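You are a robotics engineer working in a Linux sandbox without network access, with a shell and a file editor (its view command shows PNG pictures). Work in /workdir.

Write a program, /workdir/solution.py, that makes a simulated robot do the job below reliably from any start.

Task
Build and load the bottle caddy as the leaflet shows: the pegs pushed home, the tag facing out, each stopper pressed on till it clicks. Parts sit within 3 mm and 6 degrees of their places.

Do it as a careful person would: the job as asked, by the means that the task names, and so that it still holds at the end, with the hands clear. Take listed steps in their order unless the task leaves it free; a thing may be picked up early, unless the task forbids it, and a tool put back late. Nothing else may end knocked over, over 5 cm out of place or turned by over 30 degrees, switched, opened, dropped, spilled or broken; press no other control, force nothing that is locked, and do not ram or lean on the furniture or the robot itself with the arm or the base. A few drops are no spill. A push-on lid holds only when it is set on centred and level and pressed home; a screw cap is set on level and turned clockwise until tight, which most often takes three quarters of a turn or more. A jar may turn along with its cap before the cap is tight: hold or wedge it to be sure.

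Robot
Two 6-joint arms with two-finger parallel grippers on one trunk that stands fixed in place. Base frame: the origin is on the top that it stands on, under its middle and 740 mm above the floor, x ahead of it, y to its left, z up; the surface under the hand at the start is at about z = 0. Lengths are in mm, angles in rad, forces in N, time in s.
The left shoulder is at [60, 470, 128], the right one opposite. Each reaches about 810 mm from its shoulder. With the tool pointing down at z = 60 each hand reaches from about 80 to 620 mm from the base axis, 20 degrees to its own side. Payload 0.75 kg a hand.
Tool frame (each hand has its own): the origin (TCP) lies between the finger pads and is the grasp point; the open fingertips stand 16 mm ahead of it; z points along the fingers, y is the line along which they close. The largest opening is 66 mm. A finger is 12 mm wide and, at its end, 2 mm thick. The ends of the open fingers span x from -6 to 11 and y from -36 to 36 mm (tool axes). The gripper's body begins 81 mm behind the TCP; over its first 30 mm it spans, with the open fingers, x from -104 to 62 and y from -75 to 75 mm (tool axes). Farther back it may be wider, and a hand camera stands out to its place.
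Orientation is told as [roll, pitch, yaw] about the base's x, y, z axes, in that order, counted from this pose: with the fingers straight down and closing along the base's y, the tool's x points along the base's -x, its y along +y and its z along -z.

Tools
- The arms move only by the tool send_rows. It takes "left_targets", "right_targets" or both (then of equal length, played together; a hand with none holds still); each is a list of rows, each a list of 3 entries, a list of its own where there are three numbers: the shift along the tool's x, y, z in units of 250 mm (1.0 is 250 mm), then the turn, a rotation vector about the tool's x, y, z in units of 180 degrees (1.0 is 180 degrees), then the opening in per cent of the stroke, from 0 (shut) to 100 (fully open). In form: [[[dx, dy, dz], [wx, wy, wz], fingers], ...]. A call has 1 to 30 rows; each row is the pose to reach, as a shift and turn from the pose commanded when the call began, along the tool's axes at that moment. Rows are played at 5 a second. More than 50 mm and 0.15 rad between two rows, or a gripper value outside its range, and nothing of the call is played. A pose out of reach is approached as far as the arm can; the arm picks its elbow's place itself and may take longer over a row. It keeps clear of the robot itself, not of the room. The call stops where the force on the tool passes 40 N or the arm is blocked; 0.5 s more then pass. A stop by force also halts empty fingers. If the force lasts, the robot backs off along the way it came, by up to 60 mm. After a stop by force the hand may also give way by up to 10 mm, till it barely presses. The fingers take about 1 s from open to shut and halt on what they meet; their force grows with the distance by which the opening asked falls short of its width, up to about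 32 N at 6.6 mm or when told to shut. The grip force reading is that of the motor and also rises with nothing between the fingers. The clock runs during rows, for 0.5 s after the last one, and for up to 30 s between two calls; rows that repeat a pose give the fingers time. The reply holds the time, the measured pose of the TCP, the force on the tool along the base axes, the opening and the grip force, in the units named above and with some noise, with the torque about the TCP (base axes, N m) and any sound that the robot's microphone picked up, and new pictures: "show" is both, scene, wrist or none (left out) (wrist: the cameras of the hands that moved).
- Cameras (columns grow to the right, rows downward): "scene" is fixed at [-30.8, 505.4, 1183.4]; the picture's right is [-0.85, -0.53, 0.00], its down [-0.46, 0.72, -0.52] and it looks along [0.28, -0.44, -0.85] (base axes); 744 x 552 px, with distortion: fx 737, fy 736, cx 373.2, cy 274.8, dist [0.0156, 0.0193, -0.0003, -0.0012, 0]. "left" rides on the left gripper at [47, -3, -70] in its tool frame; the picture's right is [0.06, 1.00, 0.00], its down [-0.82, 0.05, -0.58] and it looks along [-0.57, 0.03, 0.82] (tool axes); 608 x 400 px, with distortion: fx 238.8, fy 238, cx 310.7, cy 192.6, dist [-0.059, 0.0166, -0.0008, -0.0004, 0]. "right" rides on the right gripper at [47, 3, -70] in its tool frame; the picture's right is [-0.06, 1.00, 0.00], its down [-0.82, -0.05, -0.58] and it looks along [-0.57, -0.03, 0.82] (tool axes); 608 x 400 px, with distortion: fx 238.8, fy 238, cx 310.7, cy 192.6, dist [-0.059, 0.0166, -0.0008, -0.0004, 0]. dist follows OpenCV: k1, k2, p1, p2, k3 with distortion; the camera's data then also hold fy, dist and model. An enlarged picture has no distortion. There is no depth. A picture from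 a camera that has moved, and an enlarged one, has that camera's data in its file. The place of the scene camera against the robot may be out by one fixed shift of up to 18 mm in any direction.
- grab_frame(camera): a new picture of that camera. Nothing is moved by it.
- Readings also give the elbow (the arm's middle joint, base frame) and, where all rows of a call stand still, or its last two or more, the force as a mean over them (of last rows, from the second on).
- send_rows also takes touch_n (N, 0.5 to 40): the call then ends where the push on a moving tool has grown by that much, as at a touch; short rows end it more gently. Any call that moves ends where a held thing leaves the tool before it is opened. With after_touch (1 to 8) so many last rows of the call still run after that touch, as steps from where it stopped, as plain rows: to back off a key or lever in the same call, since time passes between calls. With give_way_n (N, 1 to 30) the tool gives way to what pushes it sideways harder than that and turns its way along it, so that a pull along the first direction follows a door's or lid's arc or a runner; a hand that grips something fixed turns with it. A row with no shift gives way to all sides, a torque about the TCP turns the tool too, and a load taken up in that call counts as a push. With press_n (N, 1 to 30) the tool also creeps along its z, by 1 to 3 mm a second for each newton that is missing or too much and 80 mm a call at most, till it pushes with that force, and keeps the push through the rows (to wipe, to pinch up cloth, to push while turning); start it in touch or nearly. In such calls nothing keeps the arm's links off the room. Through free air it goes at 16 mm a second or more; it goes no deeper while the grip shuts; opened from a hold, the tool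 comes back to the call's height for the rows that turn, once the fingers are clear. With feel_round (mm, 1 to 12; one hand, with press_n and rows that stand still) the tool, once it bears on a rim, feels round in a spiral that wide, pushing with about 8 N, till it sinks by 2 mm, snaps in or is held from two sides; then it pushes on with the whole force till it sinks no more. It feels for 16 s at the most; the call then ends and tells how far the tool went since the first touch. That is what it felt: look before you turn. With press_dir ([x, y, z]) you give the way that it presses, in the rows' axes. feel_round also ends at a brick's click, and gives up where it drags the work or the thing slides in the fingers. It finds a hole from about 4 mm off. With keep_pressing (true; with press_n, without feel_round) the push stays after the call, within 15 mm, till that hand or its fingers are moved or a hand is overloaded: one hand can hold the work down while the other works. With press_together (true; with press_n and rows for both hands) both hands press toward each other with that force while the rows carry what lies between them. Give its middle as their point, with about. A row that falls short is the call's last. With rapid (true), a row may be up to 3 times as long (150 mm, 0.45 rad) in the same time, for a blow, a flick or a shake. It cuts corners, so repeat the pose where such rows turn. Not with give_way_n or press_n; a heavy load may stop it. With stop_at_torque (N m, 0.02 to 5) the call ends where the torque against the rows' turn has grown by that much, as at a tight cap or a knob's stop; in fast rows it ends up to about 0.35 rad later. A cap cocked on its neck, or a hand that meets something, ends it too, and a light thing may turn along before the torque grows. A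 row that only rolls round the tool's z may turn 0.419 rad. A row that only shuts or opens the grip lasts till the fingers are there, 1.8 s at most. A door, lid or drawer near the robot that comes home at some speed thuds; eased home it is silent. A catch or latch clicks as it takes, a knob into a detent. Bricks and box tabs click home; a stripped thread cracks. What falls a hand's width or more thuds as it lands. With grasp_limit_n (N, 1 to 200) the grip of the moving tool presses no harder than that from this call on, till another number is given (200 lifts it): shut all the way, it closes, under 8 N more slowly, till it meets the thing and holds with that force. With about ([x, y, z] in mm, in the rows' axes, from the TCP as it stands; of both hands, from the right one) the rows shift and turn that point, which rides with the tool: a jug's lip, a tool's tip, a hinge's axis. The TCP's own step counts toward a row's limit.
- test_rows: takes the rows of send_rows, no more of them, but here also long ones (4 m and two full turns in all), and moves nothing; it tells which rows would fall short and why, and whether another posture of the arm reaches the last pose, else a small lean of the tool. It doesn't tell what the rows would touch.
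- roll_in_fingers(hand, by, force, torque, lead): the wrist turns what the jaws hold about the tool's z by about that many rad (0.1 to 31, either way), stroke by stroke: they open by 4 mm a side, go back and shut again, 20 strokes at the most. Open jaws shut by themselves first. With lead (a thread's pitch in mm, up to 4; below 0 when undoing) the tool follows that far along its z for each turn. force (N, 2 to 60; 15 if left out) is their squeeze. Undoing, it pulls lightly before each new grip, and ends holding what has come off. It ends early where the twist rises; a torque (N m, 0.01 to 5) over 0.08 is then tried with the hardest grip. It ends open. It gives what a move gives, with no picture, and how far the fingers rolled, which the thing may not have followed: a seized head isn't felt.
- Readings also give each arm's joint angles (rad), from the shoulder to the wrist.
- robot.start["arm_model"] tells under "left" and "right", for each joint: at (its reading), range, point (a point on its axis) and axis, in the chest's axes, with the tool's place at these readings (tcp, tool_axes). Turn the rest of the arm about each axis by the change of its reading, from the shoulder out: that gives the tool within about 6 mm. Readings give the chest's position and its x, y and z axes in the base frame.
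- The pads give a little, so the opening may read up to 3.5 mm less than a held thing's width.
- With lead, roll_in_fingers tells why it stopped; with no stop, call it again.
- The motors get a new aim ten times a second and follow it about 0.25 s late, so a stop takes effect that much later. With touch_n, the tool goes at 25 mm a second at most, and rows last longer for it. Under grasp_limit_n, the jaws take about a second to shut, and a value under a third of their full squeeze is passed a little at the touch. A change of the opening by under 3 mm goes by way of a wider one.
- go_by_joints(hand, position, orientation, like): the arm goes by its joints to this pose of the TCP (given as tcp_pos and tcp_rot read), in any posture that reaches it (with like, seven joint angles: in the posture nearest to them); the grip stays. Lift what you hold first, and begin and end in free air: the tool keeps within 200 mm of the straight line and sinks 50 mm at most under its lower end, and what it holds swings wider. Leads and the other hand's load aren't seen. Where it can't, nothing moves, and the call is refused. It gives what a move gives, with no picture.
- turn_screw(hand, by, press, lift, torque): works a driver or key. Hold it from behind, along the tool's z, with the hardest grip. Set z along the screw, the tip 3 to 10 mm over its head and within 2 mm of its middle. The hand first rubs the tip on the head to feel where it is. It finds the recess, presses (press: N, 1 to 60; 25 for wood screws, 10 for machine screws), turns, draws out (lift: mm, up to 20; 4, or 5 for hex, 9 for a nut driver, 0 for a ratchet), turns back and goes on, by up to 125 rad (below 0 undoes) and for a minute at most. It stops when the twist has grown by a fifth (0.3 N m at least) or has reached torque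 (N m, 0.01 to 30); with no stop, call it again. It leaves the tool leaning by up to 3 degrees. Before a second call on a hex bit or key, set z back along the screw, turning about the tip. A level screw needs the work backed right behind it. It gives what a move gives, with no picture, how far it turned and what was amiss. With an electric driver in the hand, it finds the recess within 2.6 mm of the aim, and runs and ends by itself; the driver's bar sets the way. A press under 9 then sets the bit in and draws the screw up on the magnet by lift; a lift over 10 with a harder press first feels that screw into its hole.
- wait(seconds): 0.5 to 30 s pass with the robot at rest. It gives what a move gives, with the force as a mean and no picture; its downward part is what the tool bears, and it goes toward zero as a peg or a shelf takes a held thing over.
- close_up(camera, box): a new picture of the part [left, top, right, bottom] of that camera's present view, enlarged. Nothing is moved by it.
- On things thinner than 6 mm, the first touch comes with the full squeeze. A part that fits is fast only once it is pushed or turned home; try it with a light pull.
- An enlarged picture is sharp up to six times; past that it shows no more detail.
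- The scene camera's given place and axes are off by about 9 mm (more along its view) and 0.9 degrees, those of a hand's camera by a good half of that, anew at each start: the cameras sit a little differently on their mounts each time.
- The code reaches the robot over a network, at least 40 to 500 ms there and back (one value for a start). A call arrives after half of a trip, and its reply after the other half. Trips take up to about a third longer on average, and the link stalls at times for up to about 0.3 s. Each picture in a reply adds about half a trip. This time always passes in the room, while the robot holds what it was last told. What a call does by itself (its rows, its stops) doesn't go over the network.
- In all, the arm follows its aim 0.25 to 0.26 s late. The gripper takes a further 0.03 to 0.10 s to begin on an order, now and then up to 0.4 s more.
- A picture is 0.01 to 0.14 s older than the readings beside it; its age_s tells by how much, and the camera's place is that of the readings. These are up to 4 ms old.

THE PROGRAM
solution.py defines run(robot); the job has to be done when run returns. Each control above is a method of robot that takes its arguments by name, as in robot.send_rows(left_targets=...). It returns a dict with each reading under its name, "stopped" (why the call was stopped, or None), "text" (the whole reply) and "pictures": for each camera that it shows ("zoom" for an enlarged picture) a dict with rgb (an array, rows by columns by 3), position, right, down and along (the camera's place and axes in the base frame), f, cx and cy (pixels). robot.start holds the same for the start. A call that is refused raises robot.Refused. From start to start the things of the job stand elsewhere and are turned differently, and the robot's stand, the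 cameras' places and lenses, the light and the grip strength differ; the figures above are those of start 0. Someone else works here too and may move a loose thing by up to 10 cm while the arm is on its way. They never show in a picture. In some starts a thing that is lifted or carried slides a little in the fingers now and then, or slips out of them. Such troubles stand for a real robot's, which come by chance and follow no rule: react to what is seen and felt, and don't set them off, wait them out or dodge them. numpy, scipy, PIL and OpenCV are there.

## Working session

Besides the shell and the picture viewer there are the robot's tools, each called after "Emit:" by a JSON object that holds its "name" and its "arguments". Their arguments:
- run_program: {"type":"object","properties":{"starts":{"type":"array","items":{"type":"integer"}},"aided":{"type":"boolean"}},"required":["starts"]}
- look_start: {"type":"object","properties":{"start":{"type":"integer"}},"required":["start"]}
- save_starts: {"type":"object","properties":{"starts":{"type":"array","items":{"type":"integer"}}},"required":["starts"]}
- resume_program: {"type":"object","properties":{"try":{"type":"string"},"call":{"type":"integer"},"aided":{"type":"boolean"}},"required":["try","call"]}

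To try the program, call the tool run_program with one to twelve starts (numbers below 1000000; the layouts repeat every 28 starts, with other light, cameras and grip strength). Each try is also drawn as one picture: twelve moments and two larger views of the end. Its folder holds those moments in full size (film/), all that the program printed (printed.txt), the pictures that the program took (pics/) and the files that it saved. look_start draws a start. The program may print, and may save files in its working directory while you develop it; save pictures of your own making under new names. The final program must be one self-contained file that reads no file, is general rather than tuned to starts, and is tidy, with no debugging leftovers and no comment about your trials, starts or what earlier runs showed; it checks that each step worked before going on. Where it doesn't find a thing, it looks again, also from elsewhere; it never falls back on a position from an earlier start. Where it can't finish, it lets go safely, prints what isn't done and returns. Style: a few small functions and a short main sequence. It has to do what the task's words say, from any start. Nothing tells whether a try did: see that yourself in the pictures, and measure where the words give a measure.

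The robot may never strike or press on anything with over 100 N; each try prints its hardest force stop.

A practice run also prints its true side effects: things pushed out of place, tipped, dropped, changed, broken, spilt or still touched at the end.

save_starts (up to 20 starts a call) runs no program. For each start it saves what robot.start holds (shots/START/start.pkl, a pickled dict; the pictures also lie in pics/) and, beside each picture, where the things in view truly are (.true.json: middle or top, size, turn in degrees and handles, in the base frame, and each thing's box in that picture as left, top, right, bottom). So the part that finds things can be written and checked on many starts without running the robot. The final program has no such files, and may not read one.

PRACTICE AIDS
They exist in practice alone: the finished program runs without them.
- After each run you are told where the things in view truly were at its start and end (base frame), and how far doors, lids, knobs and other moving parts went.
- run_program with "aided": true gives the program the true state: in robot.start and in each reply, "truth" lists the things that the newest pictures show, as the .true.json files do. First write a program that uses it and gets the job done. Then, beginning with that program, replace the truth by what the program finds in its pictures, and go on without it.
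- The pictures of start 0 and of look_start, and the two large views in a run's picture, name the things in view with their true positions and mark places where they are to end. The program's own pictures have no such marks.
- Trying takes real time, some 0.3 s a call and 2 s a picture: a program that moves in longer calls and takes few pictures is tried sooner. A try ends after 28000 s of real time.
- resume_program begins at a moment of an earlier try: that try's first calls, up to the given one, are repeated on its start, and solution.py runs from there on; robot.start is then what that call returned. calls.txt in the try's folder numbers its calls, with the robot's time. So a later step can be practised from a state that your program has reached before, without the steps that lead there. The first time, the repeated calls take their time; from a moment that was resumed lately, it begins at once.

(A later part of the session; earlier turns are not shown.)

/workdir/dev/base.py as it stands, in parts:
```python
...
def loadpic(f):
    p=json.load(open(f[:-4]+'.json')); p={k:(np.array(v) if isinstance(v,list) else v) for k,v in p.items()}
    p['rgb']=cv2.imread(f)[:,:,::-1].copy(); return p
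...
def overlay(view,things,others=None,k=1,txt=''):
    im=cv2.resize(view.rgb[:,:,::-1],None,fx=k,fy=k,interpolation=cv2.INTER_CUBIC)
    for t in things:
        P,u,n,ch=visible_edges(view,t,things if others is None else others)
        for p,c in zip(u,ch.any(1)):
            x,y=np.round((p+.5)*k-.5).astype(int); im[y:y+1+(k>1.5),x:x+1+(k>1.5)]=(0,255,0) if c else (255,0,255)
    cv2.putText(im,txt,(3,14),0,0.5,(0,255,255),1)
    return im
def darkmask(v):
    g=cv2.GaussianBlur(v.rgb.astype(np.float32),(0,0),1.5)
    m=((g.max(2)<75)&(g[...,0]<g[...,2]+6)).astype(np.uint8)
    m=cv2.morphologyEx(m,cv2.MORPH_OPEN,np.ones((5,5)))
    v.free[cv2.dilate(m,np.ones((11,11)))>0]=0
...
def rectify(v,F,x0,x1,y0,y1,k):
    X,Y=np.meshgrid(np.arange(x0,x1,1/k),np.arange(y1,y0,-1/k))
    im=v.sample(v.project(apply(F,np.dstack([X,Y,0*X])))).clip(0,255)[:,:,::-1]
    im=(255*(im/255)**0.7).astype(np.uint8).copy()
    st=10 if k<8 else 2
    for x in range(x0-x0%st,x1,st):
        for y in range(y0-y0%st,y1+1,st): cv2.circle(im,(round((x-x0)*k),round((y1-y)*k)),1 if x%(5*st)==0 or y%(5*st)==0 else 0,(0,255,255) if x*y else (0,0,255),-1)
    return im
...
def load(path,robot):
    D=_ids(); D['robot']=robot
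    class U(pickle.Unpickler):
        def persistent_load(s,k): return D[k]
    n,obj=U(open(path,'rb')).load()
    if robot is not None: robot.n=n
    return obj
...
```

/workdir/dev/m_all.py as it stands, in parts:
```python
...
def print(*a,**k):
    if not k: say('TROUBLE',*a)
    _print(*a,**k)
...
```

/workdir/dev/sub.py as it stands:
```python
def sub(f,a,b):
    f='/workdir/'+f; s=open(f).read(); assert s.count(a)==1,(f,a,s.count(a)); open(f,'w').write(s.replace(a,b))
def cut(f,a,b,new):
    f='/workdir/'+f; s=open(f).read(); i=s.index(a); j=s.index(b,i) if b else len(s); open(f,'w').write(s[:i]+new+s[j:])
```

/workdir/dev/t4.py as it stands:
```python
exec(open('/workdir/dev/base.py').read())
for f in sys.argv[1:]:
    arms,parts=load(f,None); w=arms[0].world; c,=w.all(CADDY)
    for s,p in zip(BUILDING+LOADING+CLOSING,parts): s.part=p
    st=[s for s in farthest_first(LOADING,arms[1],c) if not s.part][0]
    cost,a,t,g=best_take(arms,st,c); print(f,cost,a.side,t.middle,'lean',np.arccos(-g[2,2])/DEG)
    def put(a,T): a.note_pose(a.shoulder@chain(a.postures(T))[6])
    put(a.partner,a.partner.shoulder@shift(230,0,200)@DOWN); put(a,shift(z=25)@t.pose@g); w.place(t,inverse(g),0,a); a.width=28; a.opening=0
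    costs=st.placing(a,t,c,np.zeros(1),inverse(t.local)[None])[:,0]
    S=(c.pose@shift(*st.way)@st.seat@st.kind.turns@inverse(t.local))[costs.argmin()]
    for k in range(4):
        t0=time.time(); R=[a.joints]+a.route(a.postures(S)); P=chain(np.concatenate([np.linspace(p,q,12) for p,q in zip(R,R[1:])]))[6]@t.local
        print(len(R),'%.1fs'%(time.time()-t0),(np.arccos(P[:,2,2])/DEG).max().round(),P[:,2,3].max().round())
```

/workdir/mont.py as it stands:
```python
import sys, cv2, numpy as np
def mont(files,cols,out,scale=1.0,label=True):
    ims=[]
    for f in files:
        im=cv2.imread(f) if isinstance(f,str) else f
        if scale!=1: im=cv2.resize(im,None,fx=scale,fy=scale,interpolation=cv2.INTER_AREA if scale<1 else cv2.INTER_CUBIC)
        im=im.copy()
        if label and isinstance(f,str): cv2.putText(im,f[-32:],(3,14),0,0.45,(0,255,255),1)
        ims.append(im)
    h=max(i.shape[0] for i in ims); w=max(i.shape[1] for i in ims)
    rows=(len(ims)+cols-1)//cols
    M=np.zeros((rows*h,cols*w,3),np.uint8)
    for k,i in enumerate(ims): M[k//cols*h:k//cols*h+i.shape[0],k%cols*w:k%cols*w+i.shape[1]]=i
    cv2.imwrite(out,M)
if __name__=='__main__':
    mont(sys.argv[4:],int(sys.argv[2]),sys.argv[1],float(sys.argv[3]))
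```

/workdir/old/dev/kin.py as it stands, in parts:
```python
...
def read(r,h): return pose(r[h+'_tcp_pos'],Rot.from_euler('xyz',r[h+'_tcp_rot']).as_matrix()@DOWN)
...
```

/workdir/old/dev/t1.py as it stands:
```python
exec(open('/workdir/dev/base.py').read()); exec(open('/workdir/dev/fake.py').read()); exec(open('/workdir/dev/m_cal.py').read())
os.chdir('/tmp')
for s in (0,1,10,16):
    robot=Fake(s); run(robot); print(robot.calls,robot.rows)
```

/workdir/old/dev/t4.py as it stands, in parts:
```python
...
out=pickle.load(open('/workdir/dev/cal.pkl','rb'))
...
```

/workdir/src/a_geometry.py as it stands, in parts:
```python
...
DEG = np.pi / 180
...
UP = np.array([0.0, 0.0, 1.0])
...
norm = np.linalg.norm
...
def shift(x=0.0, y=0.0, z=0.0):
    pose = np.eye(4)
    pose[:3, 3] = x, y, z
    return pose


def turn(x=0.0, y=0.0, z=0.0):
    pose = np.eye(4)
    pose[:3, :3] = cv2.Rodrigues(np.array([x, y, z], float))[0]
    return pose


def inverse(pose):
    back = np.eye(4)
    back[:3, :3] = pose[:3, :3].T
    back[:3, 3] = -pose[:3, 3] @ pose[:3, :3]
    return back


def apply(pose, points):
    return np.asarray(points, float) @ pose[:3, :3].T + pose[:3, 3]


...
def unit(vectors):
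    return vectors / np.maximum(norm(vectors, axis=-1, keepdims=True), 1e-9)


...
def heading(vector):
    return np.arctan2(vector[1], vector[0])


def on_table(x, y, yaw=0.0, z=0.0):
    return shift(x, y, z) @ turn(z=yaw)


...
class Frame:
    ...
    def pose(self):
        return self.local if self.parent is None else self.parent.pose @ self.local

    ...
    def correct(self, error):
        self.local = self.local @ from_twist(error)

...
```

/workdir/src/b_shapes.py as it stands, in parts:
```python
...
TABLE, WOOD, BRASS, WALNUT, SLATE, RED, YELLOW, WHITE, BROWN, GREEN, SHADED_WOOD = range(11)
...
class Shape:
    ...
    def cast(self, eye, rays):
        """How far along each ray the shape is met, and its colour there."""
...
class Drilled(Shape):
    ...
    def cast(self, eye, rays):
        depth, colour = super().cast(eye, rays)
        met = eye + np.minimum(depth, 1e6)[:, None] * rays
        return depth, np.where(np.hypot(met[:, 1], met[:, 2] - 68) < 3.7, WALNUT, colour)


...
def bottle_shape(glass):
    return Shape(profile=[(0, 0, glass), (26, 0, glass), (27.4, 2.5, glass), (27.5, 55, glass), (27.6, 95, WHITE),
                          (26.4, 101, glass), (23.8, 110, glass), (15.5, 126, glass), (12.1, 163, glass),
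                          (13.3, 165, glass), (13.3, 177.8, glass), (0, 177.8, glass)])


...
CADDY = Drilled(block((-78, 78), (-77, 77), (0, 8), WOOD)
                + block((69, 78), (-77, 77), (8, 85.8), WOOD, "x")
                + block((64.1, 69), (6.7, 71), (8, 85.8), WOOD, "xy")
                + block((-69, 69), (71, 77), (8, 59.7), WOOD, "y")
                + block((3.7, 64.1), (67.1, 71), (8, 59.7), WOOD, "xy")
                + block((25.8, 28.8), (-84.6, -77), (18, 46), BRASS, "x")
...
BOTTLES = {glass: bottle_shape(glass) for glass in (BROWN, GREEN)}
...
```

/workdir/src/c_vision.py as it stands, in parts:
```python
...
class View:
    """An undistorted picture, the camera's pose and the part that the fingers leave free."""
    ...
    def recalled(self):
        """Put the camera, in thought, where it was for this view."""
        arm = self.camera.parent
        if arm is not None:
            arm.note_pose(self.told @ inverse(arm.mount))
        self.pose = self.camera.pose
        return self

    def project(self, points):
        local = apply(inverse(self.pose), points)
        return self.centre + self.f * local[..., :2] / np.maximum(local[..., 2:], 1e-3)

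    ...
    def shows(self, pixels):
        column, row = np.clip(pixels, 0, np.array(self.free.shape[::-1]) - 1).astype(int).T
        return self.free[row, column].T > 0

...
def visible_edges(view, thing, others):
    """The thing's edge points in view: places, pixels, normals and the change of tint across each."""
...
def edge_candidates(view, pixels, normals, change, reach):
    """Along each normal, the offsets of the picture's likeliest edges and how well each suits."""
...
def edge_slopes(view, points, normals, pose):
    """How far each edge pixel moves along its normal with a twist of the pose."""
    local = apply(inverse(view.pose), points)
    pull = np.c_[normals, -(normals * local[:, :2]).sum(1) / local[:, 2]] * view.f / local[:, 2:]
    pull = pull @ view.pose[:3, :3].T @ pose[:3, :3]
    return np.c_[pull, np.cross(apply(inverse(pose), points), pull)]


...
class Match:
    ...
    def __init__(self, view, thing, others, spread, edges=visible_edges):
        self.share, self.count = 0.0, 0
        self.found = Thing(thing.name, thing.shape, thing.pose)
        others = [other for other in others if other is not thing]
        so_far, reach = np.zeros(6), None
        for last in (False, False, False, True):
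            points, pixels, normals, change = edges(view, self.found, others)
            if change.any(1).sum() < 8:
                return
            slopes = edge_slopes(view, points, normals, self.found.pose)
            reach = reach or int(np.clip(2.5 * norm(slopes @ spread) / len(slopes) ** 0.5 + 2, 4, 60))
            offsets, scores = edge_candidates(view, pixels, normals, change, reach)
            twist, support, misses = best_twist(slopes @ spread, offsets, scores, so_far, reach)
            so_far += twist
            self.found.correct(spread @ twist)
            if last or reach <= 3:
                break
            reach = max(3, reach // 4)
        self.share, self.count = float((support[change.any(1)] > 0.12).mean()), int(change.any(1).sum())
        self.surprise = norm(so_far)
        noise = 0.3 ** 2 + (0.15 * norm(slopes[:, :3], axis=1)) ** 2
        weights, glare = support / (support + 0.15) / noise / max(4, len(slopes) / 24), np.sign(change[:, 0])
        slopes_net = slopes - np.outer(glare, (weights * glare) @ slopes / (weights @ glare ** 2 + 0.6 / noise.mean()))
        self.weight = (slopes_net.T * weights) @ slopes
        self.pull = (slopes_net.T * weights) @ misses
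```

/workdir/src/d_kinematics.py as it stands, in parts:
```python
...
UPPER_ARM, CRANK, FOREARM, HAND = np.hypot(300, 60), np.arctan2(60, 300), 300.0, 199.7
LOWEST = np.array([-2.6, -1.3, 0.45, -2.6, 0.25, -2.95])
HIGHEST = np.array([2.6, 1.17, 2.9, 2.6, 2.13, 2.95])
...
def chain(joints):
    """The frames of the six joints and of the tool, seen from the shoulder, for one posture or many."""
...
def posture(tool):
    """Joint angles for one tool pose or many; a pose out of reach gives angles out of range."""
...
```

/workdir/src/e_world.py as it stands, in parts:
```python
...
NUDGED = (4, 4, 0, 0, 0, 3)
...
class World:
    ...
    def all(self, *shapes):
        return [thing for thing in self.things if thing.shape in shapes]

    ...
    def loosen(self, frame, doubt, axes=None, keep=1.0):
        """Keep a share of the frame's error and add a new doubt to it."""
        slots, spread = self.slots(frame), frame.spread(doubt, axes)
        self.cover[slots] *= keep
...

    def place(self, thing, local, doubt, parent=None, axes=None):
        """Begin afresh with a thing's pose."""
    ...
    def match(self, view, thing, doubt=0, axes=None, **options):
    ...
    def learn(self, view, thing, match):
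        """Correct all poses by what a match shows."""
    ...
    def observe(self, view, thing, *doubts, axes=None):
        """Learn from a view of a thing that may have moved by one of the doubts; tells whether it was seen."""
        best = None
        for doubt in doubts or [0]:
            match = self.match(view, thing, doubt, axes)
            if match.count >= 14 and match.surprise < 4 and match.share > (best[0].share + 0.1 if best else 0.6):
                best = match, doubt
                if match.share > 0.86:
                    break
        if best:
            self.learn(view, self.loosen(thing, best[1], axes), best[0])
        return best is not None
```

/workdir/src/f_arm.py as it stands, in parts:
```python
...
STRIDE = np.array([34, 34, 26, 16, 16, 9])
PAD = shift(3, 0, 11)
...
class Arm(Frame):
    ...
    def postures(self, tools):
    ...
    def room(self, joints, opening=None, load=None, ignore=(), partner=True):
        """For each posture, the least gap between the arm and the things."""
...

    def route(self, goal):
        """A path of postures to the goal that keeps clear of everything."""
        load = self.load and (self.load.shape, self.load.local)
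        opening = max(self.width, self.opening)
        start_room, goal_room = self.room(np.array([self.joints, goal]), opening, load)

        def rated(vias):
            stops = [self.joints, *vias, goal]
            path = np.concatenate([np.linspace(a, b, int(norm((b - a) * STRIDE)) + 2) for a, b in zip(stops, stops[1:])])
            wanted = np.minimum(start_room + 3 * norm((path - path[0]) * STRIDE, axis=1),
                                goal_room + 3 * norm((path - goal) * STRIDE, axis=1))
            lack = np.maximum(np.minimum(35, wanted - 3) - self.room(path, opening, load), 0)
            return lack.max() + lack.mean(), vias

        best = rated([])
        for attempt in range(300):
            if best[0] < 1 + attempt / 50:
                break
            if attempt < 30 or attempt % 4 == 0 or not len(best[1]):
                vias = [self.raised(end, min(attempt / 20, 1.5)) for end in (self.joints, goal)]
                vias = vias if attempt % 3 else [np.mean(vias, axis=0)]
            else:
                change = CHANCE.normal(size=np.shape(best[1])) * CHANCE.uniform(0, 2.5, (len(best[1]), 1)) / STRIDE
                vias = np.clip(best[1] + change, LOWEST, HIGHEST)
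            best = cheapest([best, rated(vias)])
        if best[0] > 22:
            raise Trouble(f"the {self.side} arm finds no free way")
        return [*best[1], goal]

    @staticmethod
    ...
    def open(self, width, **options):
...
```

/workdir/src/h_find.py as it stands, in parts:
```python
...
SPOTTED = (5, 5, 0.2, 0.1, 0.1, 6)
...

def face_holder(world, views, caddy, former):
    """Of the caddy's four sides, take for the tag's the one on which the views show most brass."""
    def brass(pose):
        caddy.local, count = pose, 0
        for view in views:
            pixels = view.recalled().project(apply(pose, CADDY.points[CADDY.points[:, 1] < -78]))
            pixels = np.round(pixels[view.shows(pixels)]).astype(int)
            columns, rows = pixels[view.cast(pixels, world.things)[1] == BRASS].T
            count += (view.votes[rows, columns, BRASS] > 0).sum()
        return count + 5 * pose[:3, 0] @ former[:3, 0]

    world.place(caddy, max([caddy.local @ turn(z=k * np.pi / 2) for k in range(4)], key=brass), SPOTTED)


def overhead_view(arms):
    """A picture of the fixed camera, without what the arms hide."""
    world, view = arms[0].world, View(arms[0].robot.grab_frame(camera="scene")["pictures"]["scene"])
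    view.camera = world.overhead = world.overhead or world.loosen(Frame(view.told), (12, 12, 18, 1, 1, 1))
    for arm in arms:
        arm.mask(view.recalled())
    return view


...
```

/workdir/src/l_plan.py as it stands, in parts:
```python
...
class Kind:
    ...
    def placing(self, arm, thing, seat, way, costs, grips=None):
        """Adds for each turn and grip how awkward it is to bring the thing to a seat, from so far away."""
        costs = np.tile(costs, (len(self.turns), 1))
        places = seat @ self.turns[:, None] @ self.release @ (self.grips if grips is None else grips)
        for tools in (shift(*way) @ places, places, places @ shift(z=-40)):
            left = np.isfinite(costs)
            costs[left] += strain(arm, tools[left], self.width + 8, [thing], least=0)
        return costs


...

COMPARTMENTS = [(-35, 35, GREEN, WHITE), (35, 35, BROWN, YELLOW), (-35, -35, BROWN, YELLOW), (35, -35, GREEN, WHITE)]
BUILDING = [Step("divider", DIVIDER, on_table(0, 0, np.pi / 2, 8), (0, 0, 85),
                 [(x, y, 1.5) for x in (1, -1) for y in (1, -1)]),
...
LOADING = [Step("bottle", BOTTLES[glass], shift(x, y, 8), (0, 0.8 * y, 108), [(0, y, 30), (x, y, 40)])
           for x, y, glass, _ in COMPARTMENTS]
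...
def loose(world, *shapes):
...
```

```bash
cd /workdir && cat > dev/t5.py <<'E'
exec(open('/workdir/dev/base.py').read())
d=sys.argv[1]; arms,parts=load(d+'/step7.ck',None); w=arms[0].world; c,=w.all(CADDY)
B=[b for b in w.all(*BOTTLES.values()) if b.parent is c]
for b in B: b.local=on_table(*b.local[:2,3],0,8)
st=[s for s,p in zip(LOADING,parts[5:9]) if p is None and s.shape is BOTTLES[BROWN]][0]
b3=loose(w,BOTTLES[BROWN])[0]; w.place(b3,st.seat,0,c)
V=[]
for f in sorted(glob.glob(d+'/pics/*_zoom.png')):
    if int(os.path.basename(f)[:3])<392: continue
    p=loadpic(f); best=None
    for a in arms:
        with np.errstate(all='ignore'):
            v=View(p,a.camera).recalled(); darkmask(v); m=w.match(v,c,NUDGED)
        if m.share>0.78 and m.count>150 and (not best or m.share>best[0].share): best=m,v
    if best:
        m,v=best; v.pose=c.pose@inverse(m.found.pose)@v.pose; V.append((v,m.weight))
print(len(V))
Z=np.array([55,95,101,110,118,126,135,145,163,165,177.8]); rings=[55,95,177.8]
for b in B:
  for it in range(2):
    n=2+len(Z)+3; H=np.diag([.1,.1]+[1.]*len(Z)+[.2]*3); g=np.zeros(n); used=0
    for v,W in V:
        P,u,nn,ch=visible_edges(v,b,w.things)
        if ch.any(1).sum()<25: continue
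        S=edge_slopes(v,P,nn,b.pose); k=norm(S[:,:3],axis=1)
        off,sc=edge_candidates(v,u,nn,ch,int(3*k.mean())+1); j=(sc*np.exp(-.5*(off/k[:,None]/2)**2)).argmax(1); o=off[np.arange(len(j)),j]; s=sc[np.arange(len(j)),j]
        ok=(s>0.3)&ch.any(1)&(abs(o)<(3-it)*k)
        L=apply(inverse(b.pose),P); rad=(S[:,:2]*unit(L[:,:2])).sum(1)
        J=np.c_[S[:,:2],np.array([np.interp(L[:,2],Z,e) for e in np.eye(len(Z))]).T*rad[:,None],np.array([(abs(L[:,2]-z)<.01)*S[:,2] for z in rings]).T,edge_slopes(v,P,nn,c.pose),np.sign(ch[:,0])][ok]
        A=J.T@J/2+np.pad(W,(n,1)); A[-1,-1]+=10; r=J.T@o[ok]/2; K=A[:n,n:]@np.linalg.inv(A[n:,n:]); H+=A[:n,:n]-K@A[n:,:n]; g+=r[:n]-K@r[n:]; used+=1
    x=np.linalg.solve(H,g); sd=np.sqrt(np.diag(np.linalg.inv(H))); b.correct(np.r_[x[:2],0,0,0,0])
  print(b.name,used,b.local[:2,3]); print(Z,x[2:-3],sd[2:-3],x[-3:],sd[-3:],sep='\n')
pickle.dump([(v.soft,v.pose,v.f,v.centre) for v,_ in V],open('/tmp/V.pkl','wb'))
ims=[]
for b in B:
    best=sorted(V,key=lambda x:-visible_edges(x[0],b,w.things)[3].any(1).sum())[:3]
    for v,_ in best:
        e=v.pose[:3,3]-b.middle; F=shift(*b.pose[:3,3])@turn(z=heading(e)+np.pi/2)@turn(x=np.pi/2)
        v.rgb=overlay(v,[b],w.things)[:,:,::-1].copy(); v.soft=v.rgb.astype(np.float32); ims.append(rectify(v,F,-40,40,20,210,3.5))
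cv2.imwrite('v/a.png',np.hstack(ims))
E
rm -f v/a.png; python3 dev/t5.py runs/018_start32
```

```text
45
green bottle 25 [ 34.72 -36.38]
[ 55.   95.  101.  110.  118.  126.  135.  145.  163.  165.  177.8]
[ 0.13  3.49  0.    0.    0.    0.    0.   -0.09 -0.1  -1.73  0.55]
[0.28 0.31 1.   1.   1.   1.   1.   0.86 0.83 0.24 0.21]
[ 5.49  0.   -2.15]
[1.92 2.24 0.91]
brown bottle 44 [-34.55 -37.81]
[ 55.   95.  101.  110.  118.  126.  135.  145.  163.  165.  177.8]
[ 0.65  0.18  0.18  0.34  0.72 -0.5  -0.15 -0.84  0.03  0.06  0.22]
[0.13 0.07 0.09 0.09 0.14 0.22 0.08 0.08 0.12 0.08 0.1 ]
[0.   1.18 0.  ]
[2.24 0.22 0.15]
```

View /workdir/v/a.png

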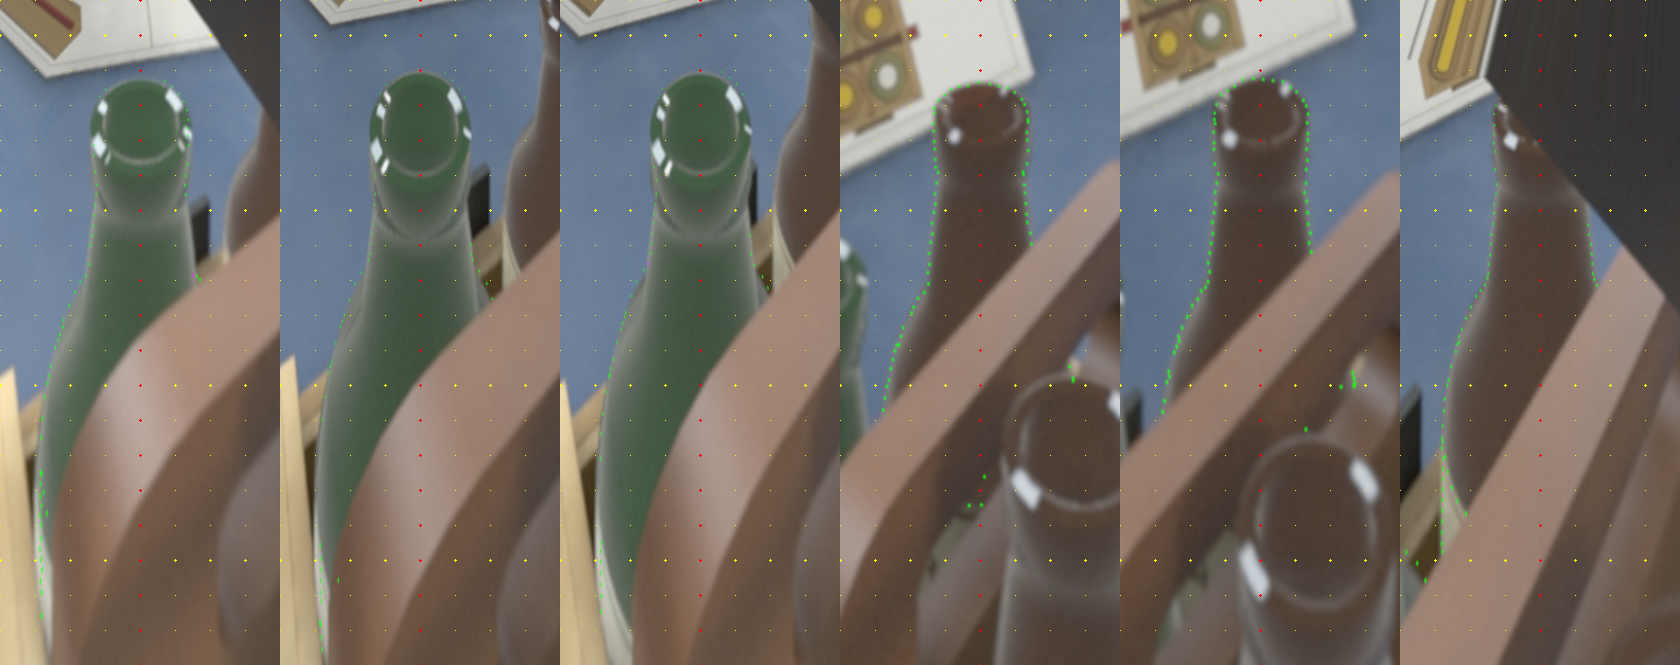

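```bash
cd /workdir && python3 - <<'E'
s=open('dev/t5.py').read()
s=s.replace("load(d+'/step7.ck',None)","load(d+'/'+sys.argv[2],None)")
s=s.replace("st=[s for s,p in zip(LOADING,parts[5:9]) if p is None and s.shape is BOTTLES[BROWN]][0]\nb3=loose(w,BOTTLES[BROWN])[0]; w.place(b3,st.seat,0,c)",
"st=[s for s in LOADING if np.allclose(s.seat,w.seat)][0]\nb3=loose(w,st.shape)[0]; w.place(b3,st.seat,0,c); B=[b3]")
s=s.replace("<392","<int(sys.argv[3])").replace("for it in range(2)","for it in (0,0,1)")
s=s[:s.index("pickle.dump")]
open('dev/t5.py','w').write(s)
E
python3 dev/t5.py runs/018_start32 step7.ck 392 & python3 dev/t5.py runs/018_start33 step5.ck 290; wait
```

```text
44
green bottle 11 [-32.24  34.98]
[ 55.   95.  101.  110.  118.  126.  135.  145.  163.  165.  177.8]
[ 0.14  0.51  0.41  0.69 -0.    0.   -0.06  0.34  0.22  0.08  0.81]
[0.12 0.16 0.21 0.2  1.   1.   0.97 0.35 0.65 0.25 0.44]
[ 1.63 -1.25  0.82]
[1.82 0.37 1.14]
45
brown bottle 45 [31.35 34.7 ]
[ 55.   95.  101.  110.  118.  126.  135.  145.  163.  165.  177.8]
[-0.37  0.52  0.28 -0.51  1.21 -0.47 -0.2  -0.2  -0.24  0.11 -0.76]
[0.06 0.05 0.17 0.2  0.45 0.72 0.24 0.18 0.31 0.11 0.08]
[ 0.72  1.15 -0.58]
[0.28 0.15 0.18]
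```

View /workdir/start0/pics/000_scene.png

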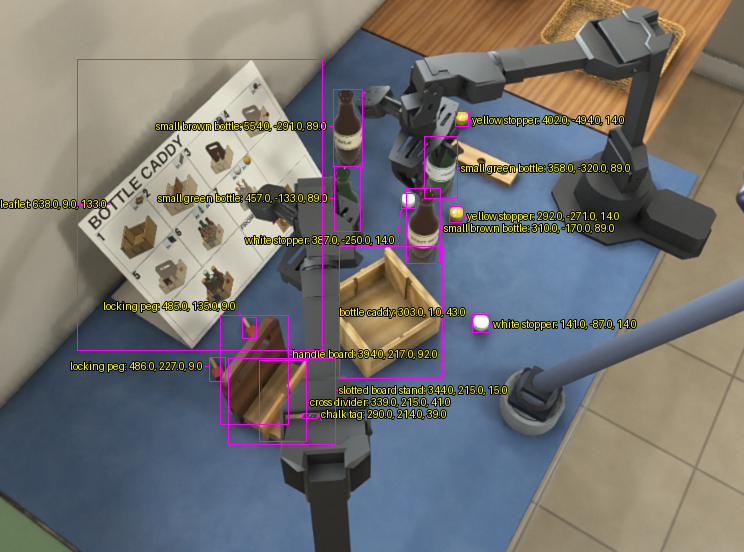

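```bash
cd /workdir && cat start0/pics/000_scene.json | head -c 1500; echo; python3 -c "
import json;d=json.load(open('shots/0/pics/000_scene.true.json'));print({k:v for k,v in d.items() if k!='things'});print([t['name'] for t in d['things']])"; ls runs/018_start32/film runs/018_start32 | grep -v '^o_'
```

```text
{"position": [-30.8, 505.4, 1183.4], "right": [-0.8453, -0.5343, 0.0], "down": [-0.4555, 0.7207, -0.5226], "along": [0.2792, -0.4417, -0.8526], "f": 737.0, "cx": 373.2, "cy": 274.8, "fy": 736.0, "dist": [0.0156, 0.0193, -0.0003, -0.0012, 0], "model": "radial", "age_s": 0.121}
{'time_s': 0.0}
['bottle caddy', 'cross divider', 'handle board', 'chalk tag', 'locking peg', 'locking peg', 'small brown bottle', 'small brown bottle', 'small green bottle', 'small green bottle', 'yellow stopper', 'yellow stopper', 'white stopper', 'white stopper', 'slotted board stand', 'leaflet']
runs/018_start32:
calls.txt
ck.txt
film
film.png
log.txt
pics
printed.txt
solution.py
step0.ck
step1.ck
step2.ck
step3.ck
step4.ck
step5.ck
step6.ck
step7.ck
stock.pkl
survey.pkl
touch.pkl

runs/018_start32/film:
00_0s.png
01_50s.png
02_127s.png
03_175s.png
04_266s.png
05_377s.png
06_551s.png
07_697s.png
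08_866s.png
09_1012s.png
10_1246s.png
11_1482s.png
```

```bash
cd /workdir && ls v | head -50 | tr '\n' ' '; ls runs | head -8; ls runs/001*/pics | head -30 | tr '\n' ' '
```

```text
a.png b.png c.png s0.png s1.png s10.png s11.png s12.png s13.png s14.png s15.png s16.png s17.png s2.png s3.png s5.png s6.png s7.png s8.png s9.png t0.png t1.png z1.png 003_start12
004_start1
004_start12
004_start21
004_start7
005_start1
005_start12
005_start2ls: cannot access 'runs/001*/pics': No such file or directory
```

```bash
cd /workdir && rm -f v/a.png; python3 - <<'E'
import cv2,numpy as np
im=cv2.imread('runs/018_start32/pics/416_zoom.png')[300:400,25:140]
cv2.imwrite('v/a.png',cv2.resize(im,None,fx=7,fy=7,interpolation=cv2.INTER_CUBIC))
E
```

```text
[ WARN:0@0.010] global loadsave.cpp:275 findDecoder imread_('runs/018_start32/pics/416_zoom.png'): can't open/read file: check file path/integrity
Traceback (most recent call last):
  File "<stdin>", line 2, in <module>
TypeError: 'NoneType' object is not subscriptable
```

View /workdir/v/a.png

```text
The path /workdir/v/a.png does not exist. Please provide a valid path.
```

```bash
cd /workdir && rm -f v/a.png; python3 - <<'E'
import cv2,numpy as np
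im=cv2.imread('runs/018_start32/o_090.png')[300:400,25:140]
cv2.imwrite('v/a.png',cv2.resize(im,None,fx=7,fy=7,interpolation=cv2.INTER_CUBIC))
E
```

```text
(no output)
```

View /workdir/v/a.png

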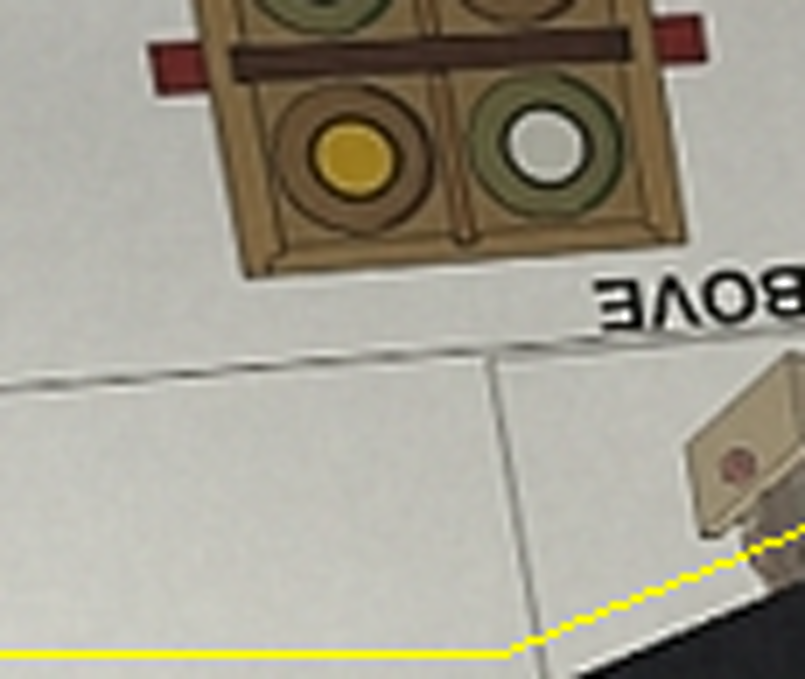

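```bash
cd /workdir && cat dev/sub.py
python3 - <<'E'
exec(open('dev/sub.py').read())
sub('src/b_shapes.py',"""(27.4, 2.5, glass), (27.5, 55, glass), (27.6, 95, WHITE),
                          (26.4, 101, glass), (23.8, 110, glass), (15.5, 126, glass), (12.1, 163, glass),""",
"""(27.5, 2.5, glass), (27.6, 55.4, glass), (27.9, 95.3, WHITE),
                          (26.7, 101, glass), (24.1, 110, glass), (15.3, 126.5, glass), (12, 163, glass),""")
sub('src/c_vision.py',"""        self.weight = (slopes_net.T * weights) @ slopes
        self.pull = (slopes_net.T * weights) @ misses
""","""        weight, pull = (slopes_net.T * weights) @ slopes, (slopes_net.T * weights) @ misses
        depth = np.r_[0.006 * (points.mean(0) - view.pose[:3, 3]) @ self.found.pose[:3, :3], 0, 0, 0]
        discount = np.eye(6) - np.outer(weight @ depth, depth) / (1 + depth @ weight @ depth)
        self.weight, self.pull = discount @ weight, discount @ pull
""")
sub('src/c_vision.py',"""        self.share, self.count = 0.0, 0
""","""        self.share, self.count, self.surprise = 0.0, 0, 0.0
""")
cut('src/e_world.py',"        best = None\n",None,'''        best = 0.52, None, None
        for doubt in doubts or [0]:
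            match = self.match(view, thing, doubt, axes)
            merit = (match.count >= 14) * match.share - 0.08 * max(0, match.surprise - 3)
            if merit > best[0] + 0.08:
                best = merit, match, doubt
            if merit > 0.86:
                break
        if best[1]:
            self.learn(view, self.loosen(thing, best[2], axes), best[1])
        return best[1] is not None
''')
cut('src/h_find.py',"def face_holder","def overhead_view",'''def face_holder(world, views, caddy, former):
    """Of the caddy's four turns, take the one that best suits its outline and the brass of the tag's holder."""
    def merit(pose):
        caddy.local, total = pose, 5 * pose[:3, 0] @ former[:3, 0]
        for view in views:
            pixels = view.recalled().project(apply(pose, CADDY.points[CADDY.points[:, 1] < -78]))
            pixels = np.round(pixels[view.shows(pixels)]).astype(int)
            columns, rows = pixels[view.cast(pixels, world.things)[1] == BRASS].T
            total += ((view.votes[rows, columns, BRASS] > 0) - 0.05).sum() + 30 * world.match(view, caddy).share
        return total

    world.place(caddy, max([caddy.local @ turn(z=k * np.pi / 2) for k in range(4)], key=merit), SPOTTED)


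''')
cut('src/f_arm.py',"    def route(self, goal)","        best = rated([])",'''    def upright(self, path):
        """The path with the wrist bent so that the load doesn't tilt on the way, and how far it still swings out."""
        tools, load = chain(path)[6], self.load
        ups = (tools[:, :3, :3] @ unit(np.linspace(tools[0, 2, :3], tools[-1, 2, :3], len(path)))[..., None])[..., 0]
        wrists = tools @ shift(z=-HAND)
        tilts = unit(np.cross(ups, UP)) * np.arccos(np.clip(ups[:, 2:], -1, 1))
        wrists[:, :3, :3] = Rotation.from_rotvec(tilts).as_matrix() @ wrists[:, :3, :3]
        level = np.clip(posture(wrists @ shift(z=HAND)), np.minimum(LOWEST, path), np.maximum(HIGHEST, path))
        lever = norm(apply(load.local, load.shape.bounds.mean(0)) - PAD[:3, 3])
        if lever < 40 or abs(np.diff(level, axis=0)).max() > 0.3:
            level = path
        return level, lever * norm((chain(level)[6] - wrists)[:, 2, :3], axis=1).max()

    def route(self, goal):
        """A path of postures to the goal that keeps clear of everything."""
        load = self.load and (self.load.shape, self.load.local)
        opening = max(self.width, self.opening)
        start_room, goal_room = self.room(np.array([self.joints, goal]), opening, load)

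        def rated(vias):
            stops, swing = [self.joints, *vias, goal], 0
            path = np.concatenate([np.linspace(a, b, int(norm((b - a) * STRIDE)) + 2) for a, b in zip(stops, stops[1:])])
            if load:
                path, swing = self.upright(path)
                stops = path[::-2][::-1]
            wanted = np.minimum(start_room + 3 * norm((path - path[0]) * STRIDE, axis=1),
                                goal_room + 3 * norm((path - goal) * STRIDE, axis=1))
            lack = np.maximum(np.minimum(35, wanted - 3) - self.room(path, opening, load), 0)
            return lack.max() + lack.mean() + max(0, swing - 12) / 3, vias, [*stops[1:-1], goal]

''')
sub('src/f_arm.py',"        return [*best[1], goal]\n","        return best[2]\n")
sub('dev/t4.py',"for k in range(4)","for k in range(3)")
E
python3 dev/t4.py runs/018_start28/step5.ck runs/018_start33/step5.ck runs/018_start32/step[567].ck
```

```text
def sub(f,a,b):
    f='/workdir/'+f; s=open(f).read(); assert s.count(a)==1,(f,a,s.count(a)); open(f,'w').write(s.replace(a,b))
def cut(f,a,b,new):
    f='/workdir/'+f; s=open(f).read(); i=s.index(a); j=s.index(b,i) if b else len(s); open(f,'w').write(s[:i]+new+s[j:])
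runs/018_start28/step5.ck 1.600904930415917 right [ 354.81 -321.26   89.16] lean 29.99999999999999
42 1.3s 12.0 122.0
48 4.7s 21.0 180.0
47 8.0s 25.0 172.0
runs/018_start33/step5.ck 1.6032863884269388 right [ 212.63 -195.98   89.67] lean 29.99999999999999
53 1.1s 10.0 77.0
49 1.8s 15.0 112.0
62 2.6s 13.0 105.0
runs/018_start32/step5.ck 2.236541512386992 left [ 255.64 -162.67   89.33] lean 45.0
38 1.2s 1.0 248.0
36 0.6s 1.0 120.0
36 0.6s 1.0 115.0
runs/018_start32/step6.ck 1.2131173569055191 right [ 488.67 -147.55   88.9 ] lean 29.99999999999999
53 1.0s 2.0 155.0
37 1.0s 2.0 115.0
42 0.5s 2.0 86.0
runs/018_start32/step7.ck 1.2080685735726 right [ 387.7  -131.6    89.06] lean 29.99999999999999
43 0.4s 2.0 121.0
34 0.2s 2.0 139.0
32 0.2s 2.0 95.0
```

```bash
cd /workdir && cat >> dev/t4.py <<'E'
    if os.environ.get('V'): print(np.c_[R,np.arccos((chain(np.array(R))[6]@t.local)[:,2,2])/DEG,chain(np.array(R))[6][:,:3,3]][::4],R[-1])
E
V=1 python3 dev/t4.py runs/018_start28/step5.ck runs/018_start33/step5.ck
```

```text
runs/018_start28/step5.ck 1.600904930415917 right [ 354.81 -321.26   89.16] lean 29.99999999999999
42 1.2s 12.0 122.0
48 5.1s 21.0 180.0
47 7.6s 25.0 172.0
[[  0.8   -0.25   2.04  -0.56   1.18  -1.76   2.3  290.89 159.06  71.28]
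 [  0.82  -0.21   1.83  -0.56   1.52  -1.55   2.   280.31 146.26 123.18]
 [  0.84  -0.18   1.62  -0.54   1.85  -1.35   1.71 254.93 135.86 175.03]
 [  0.86  -0.14   1.4   -0.52   2.13  -1.14   2.01 225.35 133.15 223.77]
 [  0.83  -0.09   1.26  -0.35   2.13  -0.64  16.11 226.76 163.74 232.9 ]
 [  0.79  -0.03   1.11   0.2    2.13   0.34  24.97 187.32 236.51 248.07]
 [  0.75   0.02   0.96   0.64   2.13   1.31  14.15 154.81 280.59 293.71]
 [  0.7    0.08   0.8    0.65   2.13   1.95   1.69 177.3  284.97 313.06]
 [  0.66   0.14   0.65   0.47   1.99   2.43   0.73 241.77 292.72 327.88]
 [  0.62   0.19   0.5    0.23   1.96   2.82   0.9  300.95 265.26 340.67]
 [  0.73   0.34   0.54   0.29   1.81   2.64   1.14 312.97 352.3  282.14]
 [  0.85   0.5    0.59   0.35   1.66   2.44   1.41 300.27 444.71 201.12]] [0.91 0.58 0.62 0.37 1.59 2.33]
runs/018_start33/step5.ck 1.6032863884269388 right [ 212.63 -195.98   89.67] lean 29.99999999999999
53 1.1s 10.0 77.0
49 1.9s 15.0 112.0
62 2.4s 13.0 105.0
[[  0.76  -0.27   2.07   0.46   1.24   1.71   4.12 156.45 262.53  59.24]
 [  0.59  -0.21   1.9    0.46   1.38   1.64   3.68 207.72 244.59  90.49]
 [  0.43  -0.15   1.74   0.47   1.52   1.6    3.26 256.18 214.83 120.89]
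 [  0.26  -0.08   1.58   0.48   1.64   1.57   2.85 299.08 174.48 150.16]
 [  0.43  -0.07   1.52   0.47   1.84   1.28   2.46 239.67 206.27 163.25]
 [  0.62  -0.06   1.46   0.4    2.06   0.9    2.11 180.65 214.36 178.  ]
 [  0.82  -0.05   1.4    0.23   2.13   0.44   8.29 156.73 223.89 183.8 ]
 [  1.01  -0.04   1.34  -0.04   2.13  -0.13  13.17 154.47 234.87 190.13]
 [  1.21  -0.02   1.28  -0.32   2.13  -0.71  10.22 152.73 249.26 209.16]
 [  1.4   -0.01   1.22  -0.51   2.13  -1.21   2.92 131.24 272.38 232.2 ]
 [  1.59   0.     1.15  -0.59   2.07  -1.6    1.79  90.12 308.27 248.69]
 [  1.79   0.01   1.09  -0.58   1.93  -1.93   2.08  27.21 353.2  261.98]
 [  1.96   0.03   1.04  -0.54   1.83  -2.18   2.42 -46.97 375.34 273.44]
 [  1.84   0.19   0.91  -0.51   1.75  -2.24   2.8  -23.36 439.84 247.78]
 [  1.73   0.36   0.78  -0.48   1.67  -2.3    3.21  14.49 498.87 213.86]
 [  1.61   0.53   0.66  -0.46   1.59  -2.36   3.63  65.2  548.69 172.36]] [ 1.58  0.57  0.62 -0.45  1.57 -2.37]
```

```bash
cd /workdir && python3 - <<'E'
exec(open('dev/sub.py').read())
sub('src/l_plan.py',"""        costs = np.tile(costs, (len(self.turns), 1))
        places = seat @ self.turns[:, None] @ self.release @ (self.grips if grips is None else grips)
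""","""        costs, grips = np.tile(costs, (len(self.turns), 1)), self.grips if grips is None else grips
        places = seat @ self.turns[:, None] @ self.release @ grips
        if thing and thing.shape in BOTTLES.values():
            costs += 0.07 * (arm.postures(places) - arm.postures(thing.pose @ grips))[..., 5] ** 2
""")
sub('src/l_plan.py',"""COMPARTMENTS = [(-35, 35, GREEN, WHITE), (35, 35, BROWN, YELLOW), (-35, -35, BROWN, YELLOW), (35, -35, GREEN, WHITE)]
""","""COMPARTMENTS = [(-33.5, 36.5, GREEN, WHITE), (33.5, 36.5, BROWN, YELLOW),
                (-33.5, -36.5, BROWN, YELLOW), (33.5, -36.5, GREEN, WHITE)]
""")
E
python3 dev/t4.py runs/018_start28/step5.ck runs/018_start33/step5.ck runs/018_start32/step[567].ck; cat dev/t1.py
```

```text
runs/018_start28/step5.ck 1.5337388571644788 right [ 354.81 -321.26   89.16] lean 29.99999999999999
36 0.2s 2.0 105.0
31 0.1s 2.0 107.0
32 0.3s 2.0 122.0
runs/018_start33/step5.ck 1.5439749287854203 right [ 212.63 -195.98   89.67] lean 29.99999999999999
35 0.2s 4.0 133.0
40 0.5s 4.0 168.0
41 1.0s 4.0 89.0
runs/018_start32/step5.ck 2.225917158161195 left [ 255.64 -162.67   89.33] lean 45.0
51 0.3s 1.0 259.0
33 0.5s 1.0 26.0
36 0.6s 1.0 228.0
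runs/018_start32/step6.ck 1.1727269192651417 right [ 488.67 -147.55   88.9 ] lean 29.99999999999999
50 0.9s 13.0 270.0
47 0.6s 2.0 183.0
46 0.4s 2.0 204.0
runs/018_start32/step7.ck 1.162638521468554 right [ 387.7  -131.6    89.06] lean 29.99999999999999
28 0.3s 2.0 79.0
44 0.4s 2.0 117.0
26 0.3s 2.0 88.0
exec(open('/workdir/dev/base.py').read()); exec(open('/workdir/dev/fake.py').read())
robot=Fake(0); w=World(); L,R=arms=Arm(robot,'left',w),Arm(robot,'right',w); L.partner,R.partner=R,L
park(L);park(R)
ch=cheapest; last=[0]
for s in range(int(sys.argv[1]),28,2):
    w.things[5:]=true_things(truth(s)); c=w.all(CADDY)[0]; out=[]; t0=time.time()
    far=lambda st:-norm(apply(c.pose,st.seat[:3,3])-R.shoulder[:3,3])
    def take(a,t,g,*x): a.t=t
    def put_down(a,p): a.t.local=p; out.append(a.side[0]+('>' if a.t.shape is st.shape else 'B>'))
    def shift_caddy(c,a,g,wd,m): c.local=caddy_path(c.local,m)[-1]; out.append('%s[%d %d %d]'%(a.side[0],*(m/[1,1,DEG])))
    for st in BUILDING[:4]:
        if not loose(w,st.shape): out.append('?'); continue
        try: a=fetch(arms,st,c); out.append(a.side[0]+'%.1f'%best_take(arms,st,c)[0]); t=a.t
        except Trouble: out.append('--'); t=loose(w,st.shape)[0]
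        t.parent,t.local=c,st.seat
    P=[[best_poke(a,apply(p.pose,(2,0,-17)),p.pose[:3,2]) for a,p in zip(o,w.all(PEG))] for o in (arms,arms[::-1])]
    print(s,*out,np.array([[q[0] for q in p] for p in P]).ravel(),'%.0fs'%(time.time()-t0))
```

```bash
cd /workdir && grep -l "snap" runs/*/log.txt; grep -h "RESULT.*stopper" runs/*/log.txt; f=$(grep -l snap runs/*/log.txt | tail -1); grep -B14 -A4 "RESULT.*stopper" $f | head -40 | cut -c1-140
```

```text
runs/013_start3/log.txt
```

```bash
cd /workdir && cut -c1-150 runs/013_start3/log.txt | tail -45; grep -c stopper runs/01[4-7]*/log.txt | tr '\n' ' '
```

```text
c191 F [0.6, 2.5, 18.0] [-1.2 -0.6 9. -1.5 -0.9 -0. ]
c192 F [3.2, 6.8, 17.1] [-0.3 -1.5 0.8 -1.8 -1.1 -0. ] heard: snap
c193 F [-0.2, 1.0, 17.9] [ 1. -3. 0.4 -2.2 -1.5 0.1]
c194 F [1.6, 6.3, 27.9] [ 2.7 -4.1 -0.1 -3. -2.2 0.3]
c195 F [-2.6, -2.6, 27.7] [ 2.6 -4.7 -0.3 -3.4 -2.5 0.4]
c196 F [1.5, 3.4, 2.5] [ 2.6 -6.2 0.5 -4.1 -3. 0.7] heard: pop stops so far: 1, the hardest at 40 N stopped in row 13 (right hand): the force on the t
o4 c197 bottle 0.62/60 [ 0.5 0.3 -0.5 0.2 0.2 0. ]  
o4 c197 stopper 0.48/44 [-0.2 0.9 1. 5.9 2.7 -0.3] NOT SEEN rel [ 2.6 -6.2 0.7 -4.1 -2.9 0.7]
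c198 F [-3.5, -7.4, -3.8] [-0.4 1.2 0.5 -0.8 -1.3 -0.4] heard: snap stops so far: 1, the hardest at 40 N
c199 F [-0.3, 0.0, 1.0] [-1.4 2.1 -1.3 -0.3 -0.6 -0.4] stops so far: 1, the hardest at 40 N
c200 F [0.8, 1.3, -6.1]  stops so far: 1, the hardest at 40 N
o5 c201 stopper 0.85/105 [ 2.8 -2.3 1.7 1.4 1.5 -0. ]  
c203 F [-0.1, -0.1, 3.6]  stops so far: 1, the hardest at 40 N
c205 F [1.1, 1.4, 4.0]  stops so far: 1, the hardest at 40 N
lead [-1.06 -1.15 -1.01 -3.55 -1.82 0.22]
c206 F [-3.2, -3.3, 0.4]  stops so far: 1, the hardest at 40 N stopped in row 6 (right hand): the force on the tool changed by as much as was asked; t
16.816553415106874
c207 F [0.6, 1.4, -7.0]  stops so far: 1, the hardest at 40 N
c208 F [1.7, 0.0, 5.0]  stops so far: 1, the hardest at 40 N
lead [ 1.1 6.71 8.2 0.4 -14.61 13.29]
c209 F [0.3, 0.4, -7.5]  stops so far: 1, the hardest at 40 N
c211 F [2.1, 2.3, 4.9]  stops so far: 2, the hardest at 51 N stopped in row 9 (right hand): the force on the tool passed its limit at 51 N (the readin
c212 F [3.7, -0.6, 1.3]  stops so far: 2, the hardest at 51 N
0 [15. 0. -0. 0. -0. 2.] [-0.98 -0.85 -1.33 -0.34 -0.34 0.06]
c213 F [0.0, 2.8, 4.4]  stops so far: 2, the hardest at 51 N
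0 [-13. 0. -1. -4. 0. 3.] [ 0.8 -1.52 -1.78 0.25 -0.2 -0.07]
c214 F [-7.3, -6.1, 15.5]  stops so far: 2, the hardest at 51 N
1 [ 2. 24. 1. -5. -1. 4.] [ 0.14 -4.78 -0.39 -0.1 1.55 -0.1 ]
c215 F [6.2, 5.4, -4.1]  stops so far: 2, the hardest at 51 N
1 [ 3. -13. -0. -2. -1. 2.] [-0.15 0.92 -1.58 0.06 -1.16 0.05]
c216 F [4.3, 3.5, 12.3]  stops so far: 2, the hardest at 51 N
2 [ 2. 11. 13. -1. 1. 1.] [-0.03 -4.1 -4.55 -0.09 -0.89 -0.04]
c217 F [-6.4, -5.5, 0.5]  stops so far: 2, the hardest at 51 N
2 [ 2. 3. -2. -1. -3. -2.] [-0.16 0.38 2.83 -0.03 1.4 0.02]
c218 F [4.4, 2.4, 2.9]  stops so far: 2, the hardest at 51 N
3 [ 2. 3. 5. 2. -1. -0.] [-0.11 -0.93 -1.61 -0.13 -0.38 -0.06]
c219 F [-1.9, -0.9, 1.6]  stops so far: 2, the hardest at 51 N
3 [ 2. 3. 5. -5. -1. 1.] [-0.15 -0.62 -0.23 0.08 -0.05 0.08]
c220 F [2.4, 2.1, 2.2]  stops so far: 2, the hardest at 51 N
4 [ 2. 2. 5. 0. -2. -0.] [-0.03 -0.34 -0.22 -0.08 0.18 -0. ]
c221 F [1.1, 0.8, 3.0]  stops so far: 2, the hardest at 51 N
4 [ 2. 1. 4. -2. -4. 2.] [-0.06 -0.72 -0.58 -0.03 0.17 -0. ]
c222 F [0.6, 1.4, 0.3]  stops so far: 2, the hardest at 51 N
c223 F [-4.0, -4.2, 15.4]  stops so far: 2, the hardest at 51 N
[327.1, -246.3, 16.9] [322.7, -250.3, 40.0] None
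runs/014_start1/log.txt:0 runs/014_start13/log.txt:0 runs/014_start14/log.txt:0 runs/014_start22/log.txt:0 runs/014_start23/log.txt:0 runs/015_start29/log.txt:0 runs/015_start41/log.txt:0 runs/015_start42/log.txt:0 runs/015_start51/log.txt:0 runs/017_start30/log.txt:0 runs/017_start49/log.txt:0 runs/017_start57/log.txt:0 runs/017_start69/log.txt:0 
```

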